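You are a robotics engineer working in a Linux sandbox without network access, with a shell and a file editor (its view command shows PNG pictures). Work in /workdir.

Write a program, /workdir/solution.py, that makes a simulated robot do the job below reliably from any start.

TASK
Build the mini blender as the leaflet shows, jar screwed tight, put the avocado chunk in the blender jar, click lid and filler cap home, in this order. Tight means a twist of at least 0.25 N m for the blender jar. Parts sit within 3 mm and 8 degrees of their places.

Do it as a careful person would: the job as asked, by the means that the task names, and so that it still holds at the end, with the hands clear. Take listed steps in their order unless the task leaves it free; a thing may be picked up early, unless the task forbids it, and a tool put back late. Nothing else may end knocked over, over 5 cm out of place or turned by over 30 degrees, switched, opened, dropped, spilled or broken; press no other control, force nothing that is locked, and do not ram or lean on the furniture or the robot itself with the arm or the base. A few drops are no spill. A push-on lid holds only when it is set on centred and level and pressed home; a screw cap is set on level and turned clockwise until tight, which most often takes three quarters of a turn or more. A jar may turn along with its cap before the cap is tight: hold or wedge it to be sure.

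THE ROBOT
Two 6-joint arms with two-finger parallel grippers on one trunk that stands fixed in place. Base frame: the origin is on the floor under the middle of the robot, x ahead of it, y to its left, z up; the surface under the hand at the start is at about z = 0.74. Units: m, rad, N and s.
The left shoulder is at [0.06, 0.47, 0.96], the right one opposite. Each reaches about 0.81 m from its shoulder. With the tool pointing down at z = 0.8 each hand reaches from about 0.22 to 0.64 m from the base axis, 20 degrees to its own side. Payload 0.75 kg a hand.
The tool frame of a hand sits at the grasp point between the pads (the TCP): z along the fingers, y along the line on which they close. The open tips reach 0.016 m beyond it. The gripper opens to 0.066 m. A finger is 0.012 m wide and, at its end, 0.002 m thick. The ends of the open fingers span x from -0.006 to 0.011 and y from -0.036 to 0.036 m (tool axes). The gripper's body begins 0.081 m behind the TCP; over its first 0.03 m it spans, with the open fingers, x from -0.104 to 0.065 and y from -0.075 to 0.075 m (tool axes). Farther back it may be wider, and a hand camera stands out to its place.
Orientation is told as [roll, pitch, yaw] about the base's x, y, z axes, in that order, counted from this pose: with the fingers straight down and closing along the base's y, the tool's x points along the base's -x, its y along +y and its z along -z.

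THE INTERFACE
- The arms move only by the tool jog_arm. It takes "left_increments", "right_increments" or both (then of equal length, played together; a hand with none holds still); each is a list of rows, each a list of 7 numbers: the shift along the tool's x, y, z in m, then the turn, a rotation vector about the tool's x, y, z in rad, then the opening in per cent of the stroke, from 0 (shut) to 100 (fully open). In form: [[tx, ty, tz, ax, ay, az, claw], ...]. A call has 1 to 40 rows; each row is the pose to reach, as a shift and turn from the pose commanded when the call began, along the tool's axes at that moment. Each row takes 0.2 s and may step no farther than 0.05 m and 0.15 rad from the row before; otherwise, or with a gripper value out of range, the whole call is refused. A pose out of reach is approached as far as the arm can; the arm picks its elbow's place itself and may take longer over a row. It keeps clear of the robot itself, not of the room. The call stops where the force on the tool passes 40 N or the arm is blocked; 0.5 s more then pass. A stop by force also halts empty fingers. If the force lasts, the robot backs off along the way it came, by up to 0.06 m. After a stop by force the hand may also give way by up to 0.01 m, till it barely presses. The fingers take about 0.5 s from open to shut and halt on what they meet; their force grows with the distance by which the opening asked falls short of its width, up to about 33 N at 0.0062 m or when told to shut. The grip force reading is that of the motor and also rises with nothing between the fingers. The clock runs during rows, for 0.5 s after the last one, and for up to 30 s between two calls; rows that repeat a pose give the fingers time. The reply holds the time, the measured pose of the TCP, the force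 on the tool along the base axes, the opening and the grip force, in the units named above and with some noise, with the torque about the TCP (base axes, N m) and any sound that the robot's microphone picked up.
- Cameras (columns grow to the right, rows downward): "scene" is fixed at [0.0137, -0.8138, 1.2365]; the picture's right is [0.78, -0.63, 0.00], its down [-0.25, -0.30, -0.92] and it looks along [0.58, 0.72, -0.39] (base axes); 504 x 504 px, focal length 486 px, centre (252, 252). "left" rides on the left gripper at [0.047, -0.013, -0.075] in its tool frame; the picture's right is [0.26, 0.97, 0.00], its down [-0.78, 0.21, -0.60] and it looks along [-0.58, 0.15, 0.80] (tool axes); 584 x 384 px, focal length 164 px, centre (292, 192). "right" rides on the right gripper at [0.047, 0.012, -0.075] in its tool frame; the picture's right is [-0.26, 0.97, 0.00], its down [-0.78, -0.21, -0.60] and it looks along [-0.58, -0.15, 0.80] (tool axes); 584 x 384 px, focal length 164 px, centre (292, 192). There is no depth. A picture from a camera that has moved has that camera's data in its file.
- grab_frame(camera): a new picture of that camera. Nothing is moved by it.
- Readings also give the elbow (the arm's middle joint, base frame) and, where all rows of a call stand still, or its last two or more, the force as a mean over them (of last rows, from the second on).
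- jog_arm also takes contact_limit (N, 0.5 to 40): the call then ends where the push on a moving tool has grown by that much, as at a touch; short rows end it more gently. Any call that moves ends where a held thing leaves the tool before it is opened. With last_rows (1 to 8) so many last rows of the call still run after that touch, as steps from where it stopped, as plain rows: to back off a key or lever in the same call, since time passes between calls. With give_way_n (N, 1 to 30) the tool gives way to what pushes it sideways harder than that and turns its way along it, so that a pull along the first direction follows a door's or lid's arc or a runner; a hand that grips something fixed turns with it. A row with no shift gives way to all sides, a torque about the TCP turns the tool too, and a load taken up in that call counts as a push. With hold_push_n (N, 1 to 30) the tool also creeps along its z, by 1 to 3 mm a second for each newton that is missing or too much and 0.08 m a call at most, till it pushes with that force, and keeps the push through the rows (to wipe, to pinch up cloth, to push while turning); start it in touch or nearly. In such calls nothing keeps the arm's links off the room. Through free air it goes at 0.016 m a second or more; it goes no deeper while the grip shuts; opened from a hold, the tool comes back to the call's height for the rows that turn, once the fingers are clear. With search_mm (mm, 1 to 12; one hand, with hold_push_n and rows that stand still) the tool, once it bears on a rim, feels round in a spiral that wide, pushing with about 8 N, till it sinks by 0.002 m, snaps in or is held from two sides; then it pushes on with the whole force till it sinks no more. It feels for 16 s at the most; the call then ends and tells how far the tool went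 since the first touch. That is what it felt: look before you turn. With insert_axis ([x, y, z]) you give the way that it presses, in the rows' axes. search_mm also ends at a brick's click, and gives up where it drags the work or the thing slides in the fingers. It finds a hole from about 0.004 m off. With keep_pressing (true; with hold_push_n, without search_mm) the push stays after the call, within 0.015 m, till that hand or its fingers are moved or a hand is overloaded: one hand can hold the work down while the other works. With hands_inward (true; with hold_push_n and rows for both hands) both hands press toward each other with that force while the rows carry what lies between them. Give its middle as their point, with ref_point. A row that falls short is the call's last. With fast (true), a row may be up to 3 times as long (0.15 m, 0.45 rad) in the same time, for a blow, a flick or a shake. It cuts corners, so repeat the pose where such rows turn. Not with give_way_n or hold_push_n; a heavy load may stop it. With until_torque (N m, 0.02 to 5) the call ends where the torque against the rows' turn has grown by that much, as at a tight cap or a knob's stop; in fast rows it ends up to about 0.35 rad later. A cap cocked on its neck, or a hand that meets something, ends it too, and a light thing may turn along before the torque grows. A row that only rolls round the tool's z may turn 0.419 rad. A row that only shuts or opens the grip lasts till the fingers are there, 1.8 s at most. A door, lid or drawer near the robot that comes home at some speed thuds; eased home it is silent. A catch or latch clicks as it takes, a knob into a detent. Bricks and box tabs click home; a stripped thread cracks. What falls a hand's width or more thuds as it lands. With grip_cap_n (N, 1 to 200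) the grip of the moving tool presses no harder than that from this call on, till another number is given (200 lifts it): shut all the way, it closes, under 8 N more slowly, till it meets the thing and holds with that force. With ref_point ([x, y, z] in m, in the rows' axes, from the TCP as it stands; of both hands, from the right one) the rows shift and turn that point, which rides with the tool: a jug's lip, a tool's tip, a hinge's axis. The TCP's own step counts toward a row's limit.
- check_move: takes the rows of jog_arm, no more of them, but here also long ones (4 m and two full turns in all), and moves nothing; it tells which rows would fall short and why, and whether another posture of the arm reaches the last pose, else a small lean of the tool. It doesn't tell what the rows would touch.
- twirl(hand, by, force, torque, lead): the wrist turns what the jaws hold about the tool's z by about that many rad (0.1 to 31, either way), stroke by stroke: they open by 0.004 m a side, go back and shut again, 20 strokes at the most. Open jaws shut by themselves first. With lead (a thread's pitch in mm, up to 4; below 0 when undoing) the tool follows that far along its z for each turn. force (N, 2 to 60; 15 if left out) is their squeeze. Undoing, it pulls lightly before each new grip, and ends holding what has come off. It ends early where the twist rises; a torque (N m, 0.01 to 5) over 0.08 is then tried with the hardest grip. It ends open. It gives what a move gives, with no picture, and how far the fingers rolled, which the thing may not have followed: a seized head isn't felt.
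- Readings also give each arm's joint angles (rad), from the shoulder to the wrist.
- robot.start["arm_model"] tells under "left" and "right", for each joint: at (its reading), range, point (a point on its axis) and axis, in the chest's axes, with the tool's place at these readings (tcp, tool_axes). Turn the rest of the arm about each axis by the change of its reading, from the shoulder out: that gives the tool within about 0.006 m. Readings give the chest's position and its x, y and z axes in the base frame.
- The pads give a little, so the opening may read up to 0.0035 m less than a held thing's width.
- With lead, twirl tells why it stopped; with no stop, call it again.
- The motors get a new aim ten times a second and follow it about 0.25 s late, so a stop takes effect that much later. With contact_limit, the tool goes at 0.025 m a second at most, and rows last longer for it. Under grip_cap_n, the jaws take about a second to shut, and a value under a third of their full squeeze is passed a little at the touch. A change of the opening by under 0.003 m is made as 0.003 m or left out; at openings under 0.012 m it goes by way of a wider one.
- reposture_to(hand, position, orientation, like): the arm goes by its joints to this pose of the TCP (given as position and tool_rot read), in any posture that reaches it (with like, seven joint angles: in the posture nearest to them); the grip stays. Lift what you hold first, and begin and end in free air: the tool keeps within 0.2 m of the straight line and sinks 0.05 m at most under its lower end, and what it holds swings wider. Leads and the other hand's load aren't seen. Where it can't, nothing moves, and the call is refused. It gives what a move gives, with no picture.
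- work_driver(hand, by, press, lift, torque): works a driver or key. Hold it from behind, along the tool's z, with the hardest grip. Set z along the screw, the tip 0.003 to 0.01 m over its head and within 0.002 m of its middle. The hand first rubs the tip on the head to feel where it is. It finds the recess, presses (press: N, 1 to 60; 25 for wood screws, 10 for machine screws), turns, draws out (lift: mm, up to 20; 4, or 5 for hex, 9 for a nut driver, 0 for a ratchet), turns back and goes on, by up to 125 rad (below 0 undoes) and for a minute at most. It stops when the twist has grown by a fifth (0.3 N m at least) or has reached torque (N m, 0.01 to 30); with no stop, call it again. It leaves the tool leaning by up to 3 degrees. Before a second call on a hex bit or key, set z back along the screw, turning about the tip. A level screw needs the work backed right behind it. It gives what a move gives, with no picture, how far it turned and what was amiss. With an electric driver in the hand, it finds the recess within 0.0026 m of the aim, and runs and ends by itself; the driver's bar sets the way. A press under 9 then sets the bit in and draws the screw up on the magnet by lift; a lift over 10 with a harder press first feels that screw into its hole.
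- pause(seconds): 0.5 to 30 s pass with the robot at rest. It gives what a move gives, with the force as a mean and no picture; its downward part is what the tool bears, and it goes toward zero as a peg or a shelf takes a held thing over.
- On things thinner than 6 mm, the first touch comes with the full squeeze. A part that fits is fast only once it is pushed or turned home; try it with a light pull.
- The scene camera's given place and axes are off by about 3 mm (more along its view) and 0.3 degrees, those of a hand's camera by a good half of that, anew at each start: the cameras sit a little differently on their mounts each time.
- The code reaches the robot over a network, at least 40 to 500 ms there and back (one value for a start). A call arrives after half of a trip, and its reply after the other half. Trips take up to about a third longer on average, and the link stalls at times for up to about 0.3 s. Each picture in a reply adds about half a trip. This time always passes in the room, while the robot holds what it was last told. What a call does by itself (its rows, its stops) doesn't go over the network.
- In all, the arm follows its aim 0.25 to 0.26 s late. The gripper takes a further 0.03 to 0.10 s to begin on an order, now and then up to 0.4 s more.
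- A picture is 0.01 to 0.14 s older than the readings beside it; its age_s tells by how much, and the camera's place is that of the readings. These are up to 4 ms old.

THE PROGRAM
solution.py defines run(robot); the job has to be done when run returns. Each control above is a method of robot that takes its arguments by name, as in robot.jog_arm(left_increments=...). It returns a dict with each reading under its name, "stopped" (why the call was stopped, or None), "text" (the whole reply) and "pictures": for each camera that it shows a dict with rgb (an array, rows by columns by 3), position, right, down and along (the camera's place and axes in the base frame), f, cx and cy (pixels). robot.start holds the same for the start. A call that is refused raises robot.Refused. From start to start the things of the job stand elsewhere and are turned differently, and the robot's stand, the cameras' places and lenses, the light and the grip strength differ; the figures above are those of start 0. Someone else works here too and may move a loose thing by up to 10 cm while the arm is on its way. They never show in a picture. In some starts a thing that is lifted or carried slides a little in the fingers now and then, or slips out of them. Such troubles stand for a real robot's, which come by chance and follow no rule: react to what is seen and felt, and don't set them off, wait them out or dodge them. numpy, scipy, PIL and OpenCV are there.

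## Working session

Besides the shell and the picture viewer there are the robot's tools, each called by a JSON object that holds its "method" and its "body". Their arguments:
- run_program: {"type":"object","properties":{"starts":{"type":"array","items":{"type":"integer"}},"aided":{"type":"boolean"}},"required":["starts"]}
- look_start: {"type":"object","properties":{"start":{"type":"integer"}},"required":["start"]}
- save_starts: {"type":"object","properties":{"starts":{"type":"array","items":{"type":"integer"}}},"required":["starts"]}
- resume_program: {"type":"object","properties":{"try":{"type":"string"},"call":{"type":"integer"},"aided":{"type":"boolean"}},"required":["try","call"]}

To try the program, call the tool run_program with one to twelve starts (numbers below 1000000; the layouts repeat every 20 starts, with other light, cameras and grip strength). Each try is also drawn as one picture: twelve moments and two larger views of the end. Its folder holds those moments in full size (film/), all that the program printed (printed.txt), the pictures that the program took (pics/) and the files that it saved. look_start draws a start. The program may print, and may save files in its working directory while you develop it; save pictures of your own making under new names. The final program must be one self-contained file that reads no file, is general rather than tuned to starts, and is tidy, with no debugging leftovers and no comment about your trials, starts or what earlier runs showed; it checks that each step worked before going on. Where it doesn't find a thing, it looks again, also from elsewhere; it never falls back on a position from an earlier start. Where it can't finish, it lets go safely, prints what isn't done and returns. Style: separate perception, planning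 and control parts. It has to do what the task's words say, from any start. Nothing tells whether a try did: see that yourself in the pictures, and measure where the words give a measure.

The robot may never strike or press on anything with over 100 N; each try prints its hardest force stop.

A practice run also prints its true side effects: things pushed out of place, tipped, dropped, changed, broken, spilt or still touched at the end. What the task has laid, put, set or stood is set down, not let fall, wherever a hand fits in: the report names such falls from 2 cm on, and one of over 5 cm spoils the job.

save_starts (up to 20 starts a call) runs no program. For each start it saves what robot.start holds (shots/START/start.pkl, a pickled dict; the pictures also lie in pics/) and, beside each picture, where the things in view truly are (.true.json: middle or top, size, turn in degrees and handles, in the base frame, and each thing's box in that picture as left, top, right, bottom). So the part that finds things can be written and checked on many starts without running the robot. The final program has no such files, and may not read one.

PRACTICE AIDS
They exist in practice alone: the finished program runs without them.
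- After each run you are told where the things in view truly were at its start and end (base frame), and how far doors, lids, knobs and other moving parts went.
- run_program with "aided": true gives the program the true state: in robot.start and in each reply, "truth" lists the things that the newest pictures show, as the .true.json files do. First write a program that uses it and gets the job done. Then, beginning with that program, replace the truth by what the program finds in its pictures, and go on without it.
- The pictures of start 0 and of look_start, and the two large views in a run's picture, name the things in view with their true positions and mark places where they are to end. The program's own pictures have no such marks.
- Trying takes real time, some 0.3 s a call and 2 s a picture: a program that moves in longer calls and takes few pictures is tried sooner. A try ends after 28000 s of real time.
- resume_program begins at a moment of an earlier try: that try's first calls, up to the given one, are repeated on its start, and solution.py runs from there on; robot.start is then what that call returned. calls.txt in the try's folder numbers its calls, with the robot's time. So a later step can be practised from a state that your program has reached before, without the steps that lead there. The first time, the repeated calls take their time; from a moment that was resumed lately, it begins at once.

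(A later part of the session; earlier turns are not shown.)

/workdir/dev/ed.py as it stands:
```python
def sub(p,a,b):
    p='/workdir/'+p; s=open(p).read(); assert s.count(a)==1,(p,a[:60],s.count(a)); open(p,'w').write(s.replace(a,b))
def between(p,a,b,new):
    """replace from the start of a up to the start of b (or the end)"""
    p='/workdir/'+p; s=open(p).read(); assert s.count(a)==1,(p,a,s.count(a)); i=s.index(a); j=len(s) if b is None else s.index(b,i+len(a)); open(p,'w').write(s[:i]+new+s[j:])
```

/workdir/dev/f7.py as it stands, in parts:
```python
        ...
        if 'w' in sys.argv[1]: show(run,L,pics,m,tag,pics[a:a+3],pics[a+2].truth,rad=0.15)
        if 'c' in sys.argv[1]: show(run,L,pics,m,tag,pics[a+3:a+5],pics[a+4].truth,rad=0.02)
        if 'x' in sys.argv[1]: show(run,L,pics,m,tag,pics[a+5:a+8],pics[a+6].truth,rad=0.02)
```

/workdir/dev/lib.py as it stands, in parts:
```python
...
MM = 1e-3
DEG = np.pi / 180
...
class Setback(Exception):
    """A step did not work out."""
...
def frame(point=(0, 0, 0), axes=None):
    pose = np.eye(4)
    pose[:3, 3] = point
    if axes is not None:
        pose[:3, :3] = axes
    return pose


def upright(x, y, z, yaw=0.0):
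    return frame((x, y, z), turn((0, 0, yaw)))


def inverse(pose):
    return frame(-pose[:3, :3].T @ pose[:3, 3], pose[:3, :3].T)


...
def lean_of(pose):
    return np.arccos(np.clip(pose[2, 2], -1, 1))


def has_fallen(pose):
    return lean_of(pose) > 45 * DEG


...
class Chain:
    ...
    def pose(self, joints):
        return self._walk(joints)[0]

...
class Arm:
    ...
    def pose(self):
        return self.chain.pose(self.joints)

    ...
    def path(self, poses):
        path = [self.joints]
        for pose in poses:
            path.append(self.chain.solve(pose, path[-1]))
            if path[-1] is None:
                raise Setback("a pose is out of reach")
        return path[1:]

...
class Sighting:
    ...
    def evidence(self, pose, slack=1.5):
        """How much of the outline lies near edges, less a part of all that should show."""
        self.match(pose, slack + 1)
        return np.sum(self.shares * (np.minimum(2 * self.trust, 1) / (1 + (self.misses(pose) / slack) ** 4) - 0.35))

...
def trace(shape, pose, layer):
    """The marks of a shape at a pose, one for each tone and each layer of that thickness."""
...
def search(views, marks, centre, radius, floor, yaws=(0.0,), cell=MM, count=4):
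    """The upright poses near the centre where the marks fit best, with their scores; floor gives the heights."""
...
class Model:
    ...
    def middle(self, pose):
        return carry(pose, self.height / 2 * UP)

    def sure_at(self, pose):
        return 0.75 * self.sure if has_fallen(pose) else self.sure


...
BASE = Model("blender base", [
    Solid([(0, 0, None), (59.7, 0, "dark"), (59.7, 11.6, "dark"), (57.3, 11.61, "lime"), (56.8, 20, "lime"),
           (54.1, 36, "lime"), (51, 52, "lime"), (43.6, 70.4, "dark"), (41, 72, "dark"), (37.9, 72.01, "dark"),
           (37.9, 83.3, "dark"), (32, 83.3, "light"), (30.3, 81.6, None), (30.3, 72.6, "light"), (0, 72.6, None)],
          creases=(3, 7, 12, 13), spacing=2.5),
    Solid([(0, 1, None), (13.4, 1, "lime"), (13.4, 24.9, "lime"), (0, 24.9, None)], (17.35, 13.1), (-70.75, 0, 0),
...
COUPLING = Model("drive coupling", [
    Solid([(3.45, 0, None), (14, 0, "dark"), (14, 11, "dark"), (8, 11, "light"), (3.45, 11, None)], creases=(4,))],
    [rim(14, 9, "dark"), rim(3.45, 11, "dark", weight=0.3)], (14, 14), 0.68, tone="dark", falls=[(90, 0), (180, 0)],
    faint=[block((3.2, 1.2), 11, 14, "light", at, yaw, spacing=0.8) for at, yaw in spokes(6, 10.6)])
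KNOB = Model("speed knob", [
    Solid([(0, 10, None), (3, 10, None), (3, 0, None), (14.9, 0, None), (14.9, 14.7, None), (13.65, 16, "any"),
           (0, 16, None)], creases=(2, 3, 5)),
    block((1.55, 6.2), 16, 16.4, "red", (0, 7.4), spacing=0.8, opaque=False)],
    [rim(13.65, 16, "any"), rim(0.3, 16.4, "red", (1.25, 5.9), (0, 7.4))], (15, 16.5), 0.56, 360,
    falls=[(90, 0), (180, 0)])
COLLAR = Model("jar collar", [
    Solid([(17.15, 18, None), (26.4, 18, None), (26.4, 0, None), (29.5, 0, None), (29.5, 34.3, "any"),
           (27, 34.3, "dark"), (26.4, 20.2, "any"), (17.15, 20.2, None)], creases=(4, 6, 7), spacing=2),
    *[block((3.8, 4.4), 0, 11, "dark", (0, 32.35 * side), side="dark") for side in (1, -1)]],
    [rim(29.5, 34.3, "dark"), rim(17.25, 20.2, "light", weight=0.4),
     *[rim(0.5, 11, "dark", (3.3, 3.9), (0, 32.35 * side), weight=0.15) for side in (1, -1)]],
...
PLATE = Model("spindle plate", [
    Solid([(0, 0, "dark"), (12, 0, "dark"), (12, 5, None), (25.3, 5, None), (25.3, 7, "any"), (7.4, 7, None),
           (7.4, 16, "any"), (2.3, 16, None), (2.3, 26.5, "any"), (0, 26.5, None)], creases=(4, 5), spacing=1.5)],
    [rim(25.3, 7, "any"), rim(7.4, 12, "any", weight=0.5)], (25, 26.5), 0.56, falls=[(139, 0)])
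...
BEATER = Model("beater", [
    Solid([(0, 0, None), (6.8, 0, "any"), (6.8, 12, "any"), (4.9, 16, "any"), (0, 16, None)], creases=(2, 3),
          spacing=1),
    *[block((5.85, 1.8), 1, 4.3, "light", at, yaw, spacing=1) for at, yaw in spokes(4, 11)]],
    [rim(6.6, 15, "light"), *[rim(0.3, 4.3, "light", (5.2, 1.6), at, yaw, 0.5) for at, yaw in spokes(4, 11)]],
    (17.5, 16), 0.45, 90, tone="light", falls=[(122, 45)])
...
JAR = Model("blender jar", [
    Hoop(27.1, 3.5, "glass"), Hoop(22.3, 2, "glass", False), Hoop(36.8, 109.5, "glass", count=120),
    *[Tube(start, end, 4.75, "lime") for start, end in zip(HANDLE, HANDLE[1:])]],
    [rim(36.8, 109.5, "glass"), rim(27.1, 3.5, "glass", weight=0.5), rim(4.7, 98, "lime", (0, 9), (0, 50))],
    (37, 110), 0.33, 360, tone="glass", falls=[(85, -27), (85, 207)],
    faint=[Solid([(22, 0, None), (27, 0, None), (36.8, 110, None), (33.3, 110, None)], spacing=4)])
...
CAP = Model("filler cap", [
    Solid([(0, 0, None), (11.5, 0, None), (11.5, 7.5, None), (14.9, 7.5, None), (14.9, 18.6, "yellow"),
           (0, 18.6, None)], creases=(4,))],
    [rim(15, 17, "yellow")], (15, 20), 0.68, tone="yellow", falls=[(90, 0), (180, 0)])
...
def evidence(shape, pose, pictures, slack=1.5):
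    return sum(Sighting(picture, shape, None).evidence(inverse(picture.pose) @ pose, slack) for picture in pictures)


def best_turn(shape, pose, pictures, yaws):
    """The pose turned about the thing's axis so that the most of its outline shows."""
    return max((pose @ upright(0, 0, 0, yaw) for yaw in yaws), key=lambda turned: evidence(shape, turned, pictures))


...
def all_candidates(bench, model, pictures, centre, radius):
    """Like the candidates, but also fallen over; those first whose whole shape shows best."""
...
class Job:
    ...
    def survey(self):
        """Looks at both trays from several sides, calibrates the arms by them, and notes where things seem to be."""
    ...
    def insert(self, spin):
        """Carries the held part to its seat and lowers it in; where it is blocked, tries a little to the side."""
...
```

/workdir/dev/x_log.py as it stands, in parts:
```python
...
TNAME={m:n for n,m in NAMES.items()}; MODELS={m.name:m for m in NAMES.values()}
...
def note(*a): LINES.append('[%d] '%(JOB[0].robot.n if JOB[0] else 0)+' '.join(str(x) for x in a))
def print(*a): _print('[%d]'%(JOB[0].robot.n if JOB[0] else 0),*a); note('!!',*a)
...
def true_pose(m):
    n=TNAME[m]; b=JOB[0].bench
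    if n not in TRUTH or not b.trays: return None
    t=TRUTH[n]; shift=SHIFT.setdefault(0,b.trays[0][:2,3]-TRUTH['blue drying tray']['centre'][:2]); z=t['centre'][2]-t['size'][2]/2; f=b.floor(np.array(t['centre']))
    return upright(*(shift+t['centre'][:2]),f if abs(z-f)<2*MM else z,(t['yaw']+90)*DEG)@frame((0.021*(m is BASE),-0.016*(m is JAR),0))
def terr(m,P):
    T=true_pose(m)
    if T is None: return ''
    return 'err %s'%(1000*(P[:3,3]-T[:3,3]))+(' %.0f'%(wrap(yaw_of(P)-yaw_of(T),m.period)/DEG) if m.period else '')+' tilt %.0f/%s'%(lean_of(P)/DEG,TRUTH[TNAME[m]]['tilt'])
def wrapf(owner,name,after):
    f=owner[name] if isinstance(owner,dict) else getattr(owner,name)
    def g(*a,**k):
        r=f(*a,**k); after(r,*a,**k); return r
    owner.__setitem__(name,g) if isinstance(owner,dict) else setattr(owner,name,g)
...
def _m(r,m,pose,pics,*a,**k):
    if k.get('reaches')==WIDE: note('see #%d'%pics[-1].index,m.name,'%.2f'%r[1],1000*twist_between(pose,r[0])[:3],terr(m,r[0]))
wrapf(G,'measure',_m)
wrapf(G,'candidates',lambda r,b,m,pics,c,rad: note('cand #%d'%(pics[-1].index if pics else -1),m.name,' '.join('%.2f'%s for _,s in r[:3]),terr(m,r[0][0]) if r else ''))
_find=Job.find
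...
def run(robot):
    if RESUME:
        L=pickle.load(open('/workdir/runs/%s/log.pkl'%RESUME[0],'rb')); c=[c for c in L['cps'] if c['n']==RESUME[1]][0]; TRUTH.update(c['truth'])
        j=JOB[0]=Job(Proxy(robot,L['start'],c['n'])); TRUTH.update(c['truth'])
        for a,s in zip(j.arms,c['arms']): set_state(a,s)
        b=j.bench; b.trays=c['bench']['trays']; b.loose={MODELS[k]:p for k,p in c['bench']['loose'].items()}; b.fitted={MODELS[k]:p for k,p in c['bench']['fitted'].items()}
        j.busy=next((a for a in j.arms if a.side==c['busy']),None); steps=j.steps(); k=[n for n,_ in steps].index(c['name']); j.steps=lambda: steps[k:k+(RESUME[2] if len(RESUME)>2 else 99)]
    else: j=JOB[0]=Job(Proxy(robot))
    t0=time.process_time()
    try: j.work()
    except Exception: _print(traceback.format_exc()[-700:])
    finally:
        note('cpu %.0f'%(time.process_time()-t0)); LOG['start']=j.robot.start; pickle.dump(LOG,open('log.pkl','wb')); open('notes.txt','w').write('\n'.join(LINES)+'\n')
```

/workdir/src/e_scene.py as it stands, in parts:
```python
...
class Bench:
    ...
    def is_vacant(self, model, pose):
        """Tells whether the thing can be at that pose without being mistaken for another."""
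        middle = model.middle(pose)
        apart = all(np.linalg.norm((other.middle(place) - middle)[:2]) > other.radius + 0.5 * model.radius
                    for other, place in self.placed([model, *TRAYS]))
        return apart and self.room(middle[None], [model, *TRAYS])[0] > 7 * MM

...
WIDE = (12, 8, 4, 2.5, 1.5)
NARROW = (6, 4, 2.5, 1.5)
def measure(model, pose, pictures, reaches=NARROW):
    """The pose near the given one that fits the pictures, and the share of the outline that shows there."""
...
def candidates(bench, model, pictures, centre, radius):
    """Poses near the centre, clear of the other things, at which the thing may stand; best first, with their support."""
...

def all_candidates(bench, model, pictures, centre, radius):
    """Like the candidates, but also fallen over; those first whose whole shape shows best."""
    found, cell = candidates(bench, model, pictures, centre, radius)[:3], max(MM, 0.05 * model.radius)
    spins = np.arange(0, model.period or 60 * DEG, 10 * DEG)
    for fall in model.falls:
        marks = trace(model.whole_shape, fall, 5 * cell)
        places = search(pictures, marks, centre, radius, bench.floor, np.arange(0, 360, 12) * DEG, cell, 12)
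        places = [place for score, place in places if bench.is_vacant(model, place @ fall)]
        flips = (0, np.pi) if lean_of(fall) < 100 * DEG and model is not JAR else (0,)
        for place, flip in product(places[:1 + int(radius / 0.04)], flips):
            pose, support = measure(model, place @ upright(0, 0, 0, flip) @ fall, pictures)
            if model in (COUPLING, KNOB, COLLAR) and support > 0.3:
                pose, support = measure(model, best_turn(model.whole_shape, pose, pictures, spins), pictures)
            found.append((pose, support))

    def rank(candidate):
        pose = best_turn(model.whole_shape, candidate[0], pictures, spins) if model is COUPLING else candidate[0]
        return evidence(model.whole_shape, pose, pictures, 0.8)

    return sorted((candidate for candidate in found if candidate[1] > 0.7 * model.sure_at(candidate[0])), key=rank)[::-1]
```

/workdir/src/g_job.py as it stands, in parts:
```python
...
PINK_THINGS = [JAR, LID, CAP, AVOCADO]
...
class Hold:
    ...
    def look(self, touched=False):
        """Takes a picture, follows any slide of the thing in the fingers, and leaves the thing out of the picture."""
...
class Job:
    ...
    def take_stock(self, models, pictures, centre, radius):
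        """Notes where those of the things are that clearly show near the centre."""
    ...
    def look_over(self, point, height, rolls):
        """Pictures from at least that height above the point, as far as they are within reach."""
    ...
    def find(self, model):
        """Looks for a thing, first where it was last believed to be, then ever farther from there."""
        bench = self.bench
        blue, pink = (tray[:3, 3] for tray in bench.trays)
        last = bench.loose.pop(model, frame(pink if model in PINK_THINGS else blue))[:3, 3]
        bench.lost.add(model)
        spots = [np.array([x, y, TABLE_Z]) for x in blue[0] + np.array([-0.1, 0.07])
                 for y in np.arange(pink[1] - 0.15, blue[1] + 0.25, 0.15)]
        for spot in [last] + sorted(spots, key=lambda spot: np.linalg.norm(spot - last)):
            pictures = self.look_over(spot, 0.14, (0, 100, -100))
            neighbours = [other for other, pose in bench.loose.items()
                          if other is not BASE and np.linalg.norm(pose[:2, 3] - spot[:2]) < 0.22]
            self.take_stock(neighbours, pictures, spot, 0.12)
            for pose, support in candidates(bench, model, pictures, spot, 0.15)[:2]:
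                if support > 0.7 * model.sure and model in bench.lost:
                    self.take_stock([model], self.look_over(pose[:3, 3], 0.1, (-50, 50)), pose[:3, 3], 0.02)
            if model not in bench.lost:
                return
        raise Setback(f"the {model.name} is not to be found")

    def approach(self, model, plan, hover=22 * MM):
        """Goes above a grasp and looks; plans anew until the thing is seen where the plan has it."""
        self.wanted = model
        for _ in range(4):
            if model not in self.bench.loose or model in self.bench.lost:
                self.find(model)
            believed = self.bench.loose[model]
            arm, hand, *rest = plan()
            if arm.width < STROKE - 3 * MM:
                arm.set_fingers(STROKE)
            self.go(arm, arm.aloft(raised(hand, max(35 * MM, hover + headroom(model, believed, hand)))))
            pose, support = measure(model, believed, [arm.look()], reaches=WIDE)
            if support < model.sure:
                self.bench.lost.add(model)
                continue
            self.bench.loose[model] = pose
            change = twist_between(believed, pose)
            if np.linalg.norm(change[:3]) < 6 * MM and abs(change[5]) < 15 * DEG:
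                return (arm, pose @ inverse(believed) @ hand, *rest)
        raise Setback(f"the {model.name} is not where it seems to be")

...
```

```bash
cd /workdir/dev; python3 - <<'E'
import sys,re; sys.path.insert(0,'.')
from ed import *
sub('dev/f7.py',"pics[a+3:a+5],pics[a+4]","pics[a:a+5],pics[a+4]")
E
cat > f10.py <<'E'
from f7 import *
for run in sys.argv[1:]:
    L,pics,arms,b=survey(run); e=[c for c in L['cps'] if c['bench']['trays']][0]; out=[]
    for m in (COUPLING,KNOB,COLLAR,PLATE,BEATER,CAP,JAR):
        b.loose={MODELS[k]:v for k,v in e['bench']['loose'].items() if k!=m.name}; T=true_pose(m,e['truth'],b)
        P=sorted([p for p in pics if p.tag=='Look'],key=lambda p:np.linalg.norm(p.pose[:3,3]-T[:3,3]))[:5]
        C=all_candidates(b,m,P,T[:3,3]+(0.004,0.003,0),0.02)
        ev=lambda p: evidence(m.whole_shape,best_turn(m.whole_shape,p,P,np.arange(0,60,10)*DEG) if m is COUPLING else p,P,0.8)
        up=[ev(p) for p,s in C if not has_fallen(p)]; fl=[(ev(p),lean_of(p)/DEG) for p,s in C if has_fallen(p)]
        out.append('%s %s/%s%s'%(m.name.split()[-1][:4],'%.0f'%up[0] if up else '-','%.0f(%.0f)'%fl[0] if fl else '-','' if C and not has_fallen(C[0][0]) else ' XX'))
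    print(run,' '.join(out),flush=True)
E
(python3 f10.py 034_start12 034_start14 034_start15 033_start21 033_start23 > /tmp/p1.txt 2>&1 & (python3 f7.py c knob,collar; python3 f10.py 033_start25 033_start31 033_start33 032_start7) > /tmp/p2.txt 2>&1; wait); cat /tmp/p1.txt /tmp/p2.txt
```

```text
034_start12 coup 87/79(176) knob 106/47(174) coll 102/19(177) plat 174/-30(137) beat 39/-28(121) cap 55/23(179) jar 226/-
034_start14 coup 140/91(179) knob 140/35(174) coll 165/62(175) plat 143/-22(143) beat 39/-14(124) cap 50/7(93) jar 216/-
034_start15 coup 165/90(177) knob 48/29(174) coll 180/71(176) plat 163/-21(140) beat 32/-1(120) cap 54/8(87) jar 64/-
033_start21 coup 149/86(179) knob 146/82(179) coll 180/72(175) plat 161/25(150) beat 97/16(128) cap 54/20(177) jar 96/-
033_start23 coup 134/87(179) knob 136/75(172) coll 198/51(175) plat 132/20(143) beat 151/35(124) cap 43/18(178) jar 249/-
035 knob90 h-180 T90 n5 L89 h180 d2 s0.65 e73 | L87 h-1 d4 s0.63 e58 | L170 h0 d1 s0.32 e-25 5s
036 knob90 h100 T88 n5 L175 h-0 d2 s0.40 e1 | L89 h5 d10 s0.38 e-4 | L90 h-176 d9 s0.30 e-28 4s
036 knob180 h140 T180 n5 L173 h0 d2 s0.83 e101 | L90 h-140 d5 s0.39 e-4 | L88 h34 d5 s0.33 e-14 5s
037 collar90 h-168 T90 n5 L90 h-170 d1 s0.71 e166 | L90 h10 d1 s0.64 e124 5s
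037 collar180 h174 T180 n5 L179 h0 d1 s0.58 e150 | L1 h-0 d1 s0.67 e86 6s
033_start25 coup 155/93(179) knob 209/93(174) coll 167/14(169) plat 133/29(151) beat 58/-7(118) cap 52/15(93) jar 110/-
033_start31 coup 141/90(179) knob 135/81(172) coll 161/43(175) plat 155/26(151) beat 93/14(123) cap 55/22(177) jar 199/-
033_start33 coup 145/92(179) knob 39/21(173) coll 172/54(175) plat 145/-0(145) beat 65/-27(122) cap 51/17(177) jar 290/-
032_start7 coup 87/81(177) knob 70/36(175) coll 122/46(175) plat 171/3(147) beat 9/4(122) cap 68/42(178) jar 311/-
```

```bash
cd /workdir; python3 - <<'E'
import sys,re; sys.path.insert(0,'dev')
from ed import *
between('src/e_scene.py','def all_candidates(',None,'''def guesses(bench, model, pictures, centre, radius):
    """Rough poses near the centre at which the thing may stand or lie."""
    poses = [pose for pose, _ in candidates(bench, model, pictures, centre, radius)[:3]]
    cell = max(MM, 0.05 * model.radius)
    for fall in model.falls:
        marks = trace(model.whole_shape, fall, 5 * cell)
        places = search(pictures, marks, centre, radius, bench.floor, np.arange(0, 360, 12) * DEG, cell, 12)
        places = [place for _, place in places if bench.is_vacant(model, place @ fall)][:1 + int(radius / 0.04)]
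        flips = (0, np.pi) if lean_of(fall) < 100 * DEG and model is not JAR else (0,)
        poses += [place @ upright(0, 0, 0, flip) @ fall for place, flip in product(places, flips)]
    return poses


def sift(model, poses, pictures):
    """Those of the guessed poses that fit the pictures fairly, measured and with their support; the likeliest first."""
    found = []
    for pose in poses:
        pose, support = measure(model, pose, pictures)
        if model in (COUPLING, KNOB, COLLAR) and support > 0.3:
            pose = best_turn(model.whole_shape, pose, pictures, np.arange(0, model.period or 60 * DEG, 10 * DEG))
            pose, support = measure(model, pose, pictures)
        if support > 0.7 * model.sure_at(pose):
            found.append((evidence(model.whole_shape, pose, pictures, 0.8) * (1 if has_fallen(pose) else 1.25),
                          pose, support))
    return [entry[1:] for entry in sorted(found, key=lambda entry: -entry[0])]
''')
between('src/g_job.py','''            neighbours = [other''','''        raise Setback(f"the {model.name} is not to be found")''','''            neighbours = [other for other, pose in bench.loose.items()
                          if other is not BASE and not has_fallen(pose) and np.linalg.norm((pose[:3, 3] - spot)[:2]) < 0.22]
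            self.take_stock(neighbours, pictures, spot, 0.12)
            poses = [pose for pose, _ in sift(model, guesses(bench, model, pictures, spot, 0.15), pictures)]
            for _ in range(2):
                if poses and model in bench.lost:
                    poses = self.confirm(model, poses, pictures)
            if model not in bench.lost:
                return
''')
sub('src/g_job.py','''    def approach(self''','''    def confirm(self, model, poses, pictures):
        """Looks closely at the first of some likely poses, notes the thing if it is there, and gives those elsewhere."""
        spot = model.middle(poses[0])
        here = [np.linalg.norm((model.middle(pose) - spot)[:2]) < model.radius for pose in poses]
        pictures = self.look_over(spot, 0.1, (-50, 50, 150)) or pictures
        near = [pose for pose, own in zip(poses, here) if own] + guesses(self.bench, model, pictures, spot, 0.02)
        for pose, support in sift(model, near, pictures)[:1]:
            if support > model.sure_at(pose):
                self.bench.loose[model] = pose
                self.bench.lost.discard(model)
        return [pose for pose, own in zip(poses, here) if not own]

    def approach(self''')
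sub('src/g_job.py','''            pose, support = measure(model, believed, [arm.look()], reaches=WIDE)
            if support < model.sure:''','''            pose, support = measure(model, believed, [arm.look()], reaches=NARROW if has_fallen(believed) else WIDE)
            if support < model.sure_at(pose):''')
sub('src/g_job.py','''        last = bench.loose.pop(model, frame(pink if model in PINK_THINGS else blue))[:3, 3]''','''        last = model.middle(bench.loose.pop(model, frame(pink if model in PINK_THINGS else blue)))''')
sub('dev/x_log.py',"if k.get('reaches')==WIDE:","if k.get('reaches'):")
sub('dev/x_log.py',"wrapf(G,'candidates',","""wrapf(G,'sift',lambda r,m,poses,pics: note('sift #%d'%(pics[-1].index if pics else -1),m.name,' '.join('L%.0f/%.2f'%(lean_of(p)/DEG,s) for p,s in r[:4]),terr(m,r[0][0]) if r else ''))
wrapf(G,'plan_setting',lambda r,arms,b,part: note('setting',r[0].side,type(r[2]).__name__,'t%.0f>%.0f L%.0f>%.0f'%(180-lean_of(r[1])/DEG,180-lean_of(r[3]@inverse(b.loose[part.model])@r[1])/DEG,lean_of(b.loose[part.model])/DEG,lean_of(r[3])/DEG),1000*r[3][:3,3]))
wrapf(G,'candidates',""")
sub('dev/x_log.py',"    if T is None: return ''\n","    if T is None: return ''\n    if TRUTH[TNAME[m]]['tilt']>40: return 'err %s tilt %.0f/%s'%(1000*(m.middle(P)-T[:3,3])[:2],lean_of(P)/DEG,TRUTH[TNAME[m]]['tilt'])\n")
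sub('dev/x_log.py',"k=[n for n,_ in steps].index(c['name']);","k=([n for n,_ in steps]+[c['name']]).index(c['name'])%len(steps) or 1;")
E
grep '=====' runs/037_start12/notes.txt | tail -1; grep '=====' runs/036_start14/notes.txt | tail -6;  echo "RESUME=('037_start12',358)" > dev/r.py;  python3 dev/build.py dev/x_log.py dev/r.py
```

```text
[360] ===== Clear the hands t=746
[292] ===== T2 collar t=595
[292] ===== T cap t=595
[352] ===== T2 cap t=712
[372] ===== T plate t=747
[393] ===== T beater t=779
[395] ===== Clear the hands t=782
```

```bash
cd /workdir && ls && wc src/*.py && cat src/a_geometry.py src/b_control.py
```

```text
backup
dev
pics
runs
shots
solution.py
src
start0
   199    833   6932 src/a_geometry.py
   228   1348  11253 src/b_control.py
   520   3048  25475 src/c_vision.py
   129   1088   7913 src/d_models.py
   251   1591  12518 src/e_scene.py
   421   2725  19445 src/f_plan.py
   546   2750  24800 src/g_job.py
  2294  13383 108336 total
"""Builds the mini blender, puts the avocado in and closes it.

The file has four parts: geometry, control (arms), perception (hand cameras) and planning (the job).
Lengths are in m and angles in rad unless a name or a comment says otherwise.
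"""
import copy
from itertools import product

import cv2
import numpy as np
from scipy.spatial import cKDTree
from scipy.spatial.transform import Rotation

MM = 1e-3
DEG = np.pi / 180
TABLE_Z = 0.740
TRAY_Z = 0.7445
UP = np.array([0.0, 0.0, 1.0])
FINGERS_DOWN = np.diag([-1.0, 1.0, -1.0])
LONGEST_STRETCH = 0.596
TIP = np.array([2.9, 0.0, 16.0]) * MM  # the middle of the fingertips, in the tool's axes
TIP_HALF_WIDTH = 4.7 * MM


class Setback(Exception):
    """A step did not work out."""


class Slip(Setback):
    """A thing has left the fingers."""


class Awkward(Setback):
    """A thing cannot be taken to its place from how it lies."""


# ======================================================================================
# Geometry
# ======================================================================================

def turn(vector):
    return cv2.Rodrigues(np.asarray(vector, float))[0]


def turn_vector(matrix):
    return Rotation.from_matrix(matrix[:3, :3]).as_rotvec()


def frame(point=(0, 0, 0), axes=None):
    pose = np.eye(4)
    pose[:3, 3] = point
    if axes is not None:
        pose[:3, :3] = axes
    return pose


def upright(x, y, z, yaw=0.0):
    return frame((x, y, z), turn((0, 0, yaw)))


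def inverse(pose):
    return frame(-pose[:3, :3].T @ pose[:3, 3], pose[:3, :3].T)


def carry(pose, points):
    return np.asarray(points) @ pose[:3, :3].T + pose[:3, 3]


def nudged(pose, twist):
    """The pose shifted and turned about its own origin, along the outer axes."""
    return frame(pose[:3, 3] + twist[:3], turn(twist[3:]) @ pose[:3, :3])


def swung(point, vector):
    """The motion that turns about a point."""
    return frame(point, turn(vector)) @ frame(-point)


def twist_between(start, end):
    return np.r_[end[:3, 3] - start[:3, 3], turn_vector(end[:3, :3] @ start[:3, :3].T)]


def raised(pose, height):
    return frame(pose[:3, 3] + height * UP, pose[:3, :3])


def yaw_of(pose):
    return np.arctan2(pose[1, 0] - pose[0, 1], pose[0, 0] + pose[1, 1])


def lean_of(pose):
    return np.arccos(np.clip(pose[2, 2], -1, 1))


def has_fallen(pose):
    return lean_of(pose) > 45 * DEG


def wrap(angle, period=2 * np.pi):
    return (angle + period / 2) % period - period / 2


def unit(vectors):
    return vectors / (np.linalg.norm(vectors, axis=-1, keepdims=True) + 1e-12)


def tool_axes(heading, tilt):
    """Fingers that lean toward the heading and close along a level line across it."""
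    return turn((0, 0, heading)) @ turn((0, -tilt, 0)) @ FINGERS_DOWN


class Chain:
    """Kinematics of one arm."""

    JOINTS = [0, 1, 3, 4, 5, 6]

    def __init__(self, model, chest):
        self.home = np.array(model["at"])[self.JOINTS]
        self.limits = np.array(model["range"])[self.JOINTS]
        self.points = np.array(model["point"])[self.JOINTS] + chest
        self.axes = unit(np.array(model["axis"])[self.JOINTS])
        axes = Rotation.from_matrix(np.array(model["tool_axes"]).T).as_matrix()
        self.tool = frame(np.array(model["tcp"]) + chest, axes)

    @property
    def shoulder(self):
        return self.points[1]

    def adjusted(self, stand, offsets):
        """The chain on a displaced stand, with offsets added to its joint readings."""
        chain = copy.copy(self)
        chain.home, chain.tool = self.home - offsets, stand @ self.tool
        chain.points, chain.axes = carry(stand, self.points), self.axes @ stand[:3, :3].T
        return chain

    def _walk(self, joints):
        pose, axes, points = np.eye(4), [], []
        for axis, point, angle in zip(self.axes, self.points, joints - self.home):
            axes.append(pose[:3, :3] @ axis)
            points.append(carry(pose, point))
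            step = turn(axis * angle)
            pose = pose @ frame(point - step @ point, step)
        return pose @ self.tool, np.array(axes), np.array(points)

    def pose(self, joints):
        return self._walk(joints)[0]

    def jacobian(self, joints):
        pose, axes, points = self._walk(joints)
        return np.vstack([np.cross(axes, pose[:3, 3] - points).T, axes.T])

    def solve(self, target, joints):
        """The joint angles near the given ones that reach the target, or None."""
        joints = np.array(joints, float)
        for _ in range(40):
            error = twist_between(self.pose(joints), target)
            if np.abs(error).max() < 1e-6:
                return joints
            slope = self.jacobian(joints)
            step = np.linalg.solve(slope.T @ slope + 1e-7 * np.eye(6), slope.T @ error)
            joints += step * min(1.0, 0.3 / np.abs(step).max())
        return None

    def blend(self, joints, pose, spreads=(0.6e-3, 0.25 * MM, 0.8e-3)):
        """A compromise of joint angles and a tool pose, given the spreads of angle, place and turn."""
        weights = 1 / np.repeat(spreads[1:], 3)
        slope = self.jacobian(joints) * weights[:, None]
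        error = twist_between(self.pose(joints), pose) * weights
        return joints + np.linalg.solve(slope.T @ slope + np.eye(6) / spreads[0] ** 2, slope.T @ error)

    def weight_torques(self, joints):
        """Roughly what the arm's weight asks of the shoulder and the elbow (N m), zero for the other joints."""
        pose, axes, points = self._walk(joints)
        centres = np.array([(points[1] + points[2]) / 2, (points[2] + points[4]) / 2, carry(pose, (0, 0, -0.11))])
        weights = np.outer([8.0, 9.0, 9.0], -UP)
        torques = np.zeros(6)
        for k in (1, 2):
            torques[k] = axes[k] @ np.cross(centres[k - 1:] - points[k], weights[k - 1:]).sum(0)
        return torques

    def stretch(self, target):
        """How far the wrist is from the shoulder with the tool at the target."""
        length = np.linalg.norm(self.tool[:3, 3] - self.points[4])
        return np.linalg.norm(carry(target, (0, 0, -length)) - self.shoulder)

    def posture(self, target):
        """Elbow-up joint angles for the target, clear of the limits and of a straight wrist, or None."""
        if self.stretch(target) > LONGEST_STRETCH:
            return None
        seed = self.home.copy()
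        now, wanted = self.tool[:3, 3] - self.shoulder, target[:3, 3] - self.shoulder
        seed[0] += self.axes[0, 2] * wrap(np.arctan2(wanted[1], wanted[0]) - np.arctan2(now[1], now[0]))
        seed[5] = wrap(seed[5] + self.axes[5, 2] * yaw_of(target @ inverse(self.pose(seed))))
        joints = self.solve(target, seed)
        if joints is None:
            return None
        joints[5] = wrap(joints[5])
        free = np.all((joints > self.limits[:, 0] + 0.1) & (joints < self.limits[:, 1] - 0.1))
        return joints if free and joints[4] > 0.3 else None


# ======================================================================================
# Control
# ======================================================================================

STROKE = 0.066
JOINT_STIFFNESS = np.array([45.0, 280.0, 260.0, 15.0, 80.0, 10.0])  # N m per rad
SAG = 2.45e-3  # rad per N m of the arm's weight
FRICTION = 1.85e-3  # rad per N m of the arm's weight
PLAIN_FRICTION = np.array([2.0, 0.0, 0.0, 1.5, 2.5, 2.5]) * 1e-3  # rad


class Arm:
    """Moves one arm in joint space, making up for the sag and the friction of its soft joints.

    `told` is the chain by which the robot reads and takes poses, `chain` the calibrated one. A joint stays put
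    while its aim lies within a dead band below its angle, so it is aimed at that end of the band in whose
    direction it has to go, and at the middle when it has to stay.
    """

    def __init__(self, robot, side):
        self.robot, self.side = robot, side
        start = robot.start
        self.told = self.chain = Chain(start["arm_model"][side], np.array(start["chest position"]))
        self._read(start)
        self.told_mount = self.mount = inverse(self.pose) @ camera_pose(start["pictures"][side])
        self.trim = np.zeros(6)
        self.claw = 100.0
        self.aim = None
        self.load = None  # the range of the opening while the hand holds something
        self.clicks = 0

    def _read(self, reply):
        axes = Rotation.from_euler("xyz", reply[self.side + "_tool_rot"]).as_matrix() @ FINGERS_DOWN
        angles = np.array(reply[self.side + "_joint angles"])[Chain.JOINTS]
        self.joints = self.told.blend(angles, frame(reply[self.side + "_position"], axes))
        self.width = reply[self.side + "_gripper_width"]
        self.squeeze = reply[self.side + "_finger_force"]
        self.force = np.array(reply.get(self.side + "_mean force", reply[self.side + "_wrist_force"]))
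        self.torque = np.array(reply[self.side + "_torque"])
        self.reply = reply

    def _call(self, control, **arguments):
        try:
            self._read(control(**arguments))
        except self.robot.Refused as refusal:
            raise Setback(f"the robot refused a move ({refusal})") from refusal
        self.clicks += any("heard" in line and ("snap" in line or "click" in line)
                           for line in self.reply["text"].splitlines())

    @property
    def pose(self):
        return self.chain.pose(self.joints)

    def look(self):
        return Picture(self.robot.grab_frame(camera=self.side)["pictures"][self.side], self)

    def lead(self, joints, ways=0):
        """The aims for the joints to arrive at these angles going their ways (1, -1, or 0 to stay)."""
        torques = self.told.weight_torques(joints)
        return joints - SAG * torques + self.trim + ways * (PLAIN_FRICTION + FRICTION * np.abs(torques))

    def anchor(self):
        """Makes the commanded pose known without moving the hand."""
        self.aim = self.lead(self.joints)
        pose = self.told.pose(self.aim)
        angles = Rotation.from_matrix(pose[:3, :3] @ FINGERS_DOWN).as_euler("xyz")
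        self._call(self.robot.reposture_to, hand=self.side, position=pose[:3, 3].tolist(),
                   orientation=angles.tolist(), like=np.insert(self.aim, 2, 0).tolist())

    def play(self, aims, **options):
        """Sends joint aims as rows and tells whether they all ran."""
        rows, last = [], self.aim
        for aim in aims:
            step = twist_between(self.told.pose(last), self.told.pose(aim))
            parts = int(max(np.linalg.norm(step[:3]) / 0.045, np.linalg.norm(step[3:]) / 0.135)) + 1
            rows += [last + (aim - last) * (k + 1) / parts for k in range(parts)]
            last = aim
        for first in range(0, len(rows), 40):
            chunk, back = rows[first:first + 40], inverse(self.told.pose(self.aim))
            steps = [back @ self.told.pose(aim) for aim in chunk]
            increments = [[*map(float, step[:3, 3]), *map(float, turn_vector(step)), float(self.claw)]
                          for step in steps]
            self._call(self.robot.jog_arm, **{self.side + "_increments": increments}, **options)
            self.aim, stopped = chunk[-1], self.reply["stopped"] or "out of reach" in self.reply["text"]
            if stopped:
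                self.anchor()
            if self.load and not self.load[0] < self.width < self.load[1]:
                self.load = None
                raise Slip("it slipped out of the fingers")
            if stopped:
                return False
        return True

    def follow(self, path, free=True):
        """Leads the joint readings along a path; in free air, what they miss its end by trims later aims."""
        aims = []
        for last, joints in zip([self.joints, *path], path):
            step = joints - last
            ways = np.sign(step) * (np.abs(step) > 0.02 * np.abs(step).max())
            aims.append(self.lead(joints, ways))
        done = self.play(aims + aims[-1:])
        if free:
            if not done:
                raise Setback("the arm was stopped on its way")
            self.trim += 0.2 * (ways != 0) * np.clip(path[-1] - self.joints, -4e-3, 4e-3)

    def _eased(self, target, pace, least=0):
        step = twist_between(self.pose, target)
        count = int(max(np.linalg.norm(step[:3]) / pace, np.linalg.norm(step[3:]) / (4 * pace), least)) + 2
        return (1 - np.cos(np.pi * np.arange(1, count + 1) / count)) / 2

    def path(self, poses):
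        path = [self.joints]
        for pose in poses:
            path.append(self.chain.solve(pose, path[-1]))
            if path[-1] is None:
                raise Setback("a pose is out of reach")
        return path[1:]

    def move(self, target, pace=0.02, free=True):
        """Goes to the target along a straight line, by about `pace` for each row."""
        start, step = self.pose, twist_between(self.pose, target)
        self.follow(self.path([nudged(start, share * step) for share in self._eased(target, pace)]), free)

    def haul(self, target, stride=0.015):
        """Goes to the target against friction, leaning into it by as much as the joints trail."""
        start, step = self.pose, twist_between(self.pose, target)
        count = int(np.linalg.norm(step[:3]) / stride) + 1
        strain = np.zeros(6)
        for joints in self.path([nudged(start, min((k + 1) / count, 1) * step) for k in range(count + 2)]):
            last, aim = self.aim, self.lead(joints) + strain
            if not self.play([last + (aim - last) * share for share in (0.33, 0.67, 1)]):
                return
            strain = np.clip(strain + 0.6 * (joints - self.joints), -6 / JOINT_STIFFNESS, 6 / JOINT_STIFFNESS)

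    def arc(self, target, pace=0.022):
        """The poses on the way to the target when all joints turn in step."""
        goal = self.chain.posture(target)
        if goal is None:
            raise Setback("a pose is out of reach")
        step = goal - self.joints
        shares = self._eased(target, pace, np.abs(step).max() / (4 * pace))
        return [self.chain.pose(self.joints + share * step) for share in shares]

    def swing(self, target, height=0.0):
        """Goes to the target along the arc, but nowhere below the height."""
        self.follow(self.path([self.aloft(pose, height) for pose in self.arc(target)]))

    def aloft(self, pose, height=0.0):
        """The pose raised to at least that height, and drawn toward the shoulder as far as the reach demands."""
        pose = raised(pose, max(0.0, height - pose[2, 3]))
        inward = unit((self.chain.shoulder - pose[:3, 3]) * (1, 1, 0))
        for _ in range(60):
            if self.chain.stretch(pose) < LONGEST_STRETCH - 2 * MM:
                break
            pose[:3, 3] += 3 * MM * inward
        return pose

    def travel(self, target, height):
        """Goes up to the height, across, and down to the target."""
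        if self.pose[2, 3] < height - 3 * MM:
            self.move(self.aloft(self.pose, height))
        above = self.aloft(target, height)
        self.swing(above, height)
        if not np.allclose(above, target):
            self.move(target)

    def rest(self):
        """Lets every joint stand free in the middle of its dead band."""
        self.play([self.lead(self.joints)] * 2)

    def set_fingers(self, width, squeeze=200):
        self.claw = float(np.clip(100 * width / STROKE, 0, 100))
        self.play([self.aim] * (6 if squeeze < 200 else 3), grip_cap_n=squeeze)

    def bear(self, joints, force, twist=(0, 0, 0)):
        """The aims that make the hand, held up at these readings, exert a force and a twist."""
        torques = self.chain.jacobian(joints).T @ np.r_[force, twist]
        ways = np.sign(torques) * (np.abs(torques) > 0.3) * np.array([0, 1, 1, 0, 0, 0])
        return self.lead(joints, ways) + torques / JOINT_STIFFNESS

    def press(self, force):
        """Pushes straight down, free to slide sideways."""
        self.play([self.bear(self.joints, -force * UP)] * 3)

    def glide(self, target, height, point=TIP):
        """Comes down on the target from that height in short steps, which steer a point given in the tool's axes.

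        It ends early where something bears the hand, and tells how far above the target that is.
        """
        self.move(self.aloft(raised(target, height + 8 * MM)), 8 * MM)
        self.move(raised(target, height), 8 * MM, free=False)
        outward = unit((target[:3, 3] - self.chain.shoulder) * (1, 1, 0))
        across, last_way = np.cross(UP, outward), 0
        for _ in range(int(height / (2 * MM)) + 5):
            error = carry(target, point) - carry(self.pose, point)
            if error[2] > -0.7 * MM or self.force[2] > 6:
                break
            step, aside = np.clip(-error[2], 1.5 * MM, 3.5 * MM), error @ across
            way = np.sign(aside) * (abs(aside) > 0.4 * MM)
            shift = np.clip(0.5 * error @ outward, -0.3 * step, 0.3 * step) * outward - step * UP
            shift += (0.5 * aside * abs(way) + 0.7 * MM * (way - last_way)) * across
            last_way, aim = way, self.told.solve(frame(shift) @ self.told.pose(self.aim), self.aim)
            if aim is None or not self.play([aim] * 2):
                break
        return self.pose[2, 3] - target[2, 3]

    def lower(self, target, height, point=TIP):
        """Glides down until something bears the hand, and lets it sink in; tells how far above the target that is."""
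        self.glide(raised(target, -2 * MM), height + 2 * MM, point)
        for _ in range(4):
            level = self.pose[2, 3]
            self.press(5)
            if level - self.pose[2, 3] < 0.5 * MM:
                break
        return self.pose[2, 3] - target[2, 3]

    @property
    def clockwise(self):
        """The sign with which the last joint turns the hand clockwise, seen from above."""
        return -np.sign(self.chain.jacobian(self.joints)[5, 5])

    @property
    def twist(self):
        """The clockwise twist that the hand exerts, by the torque reading and by how far the wrist trails."""
        return (self.torque[2] + JOINT_STIFFNESS[5] * self.clockwise * (self.aim[5] - self.joints[5]) - 0.1) / 2
```

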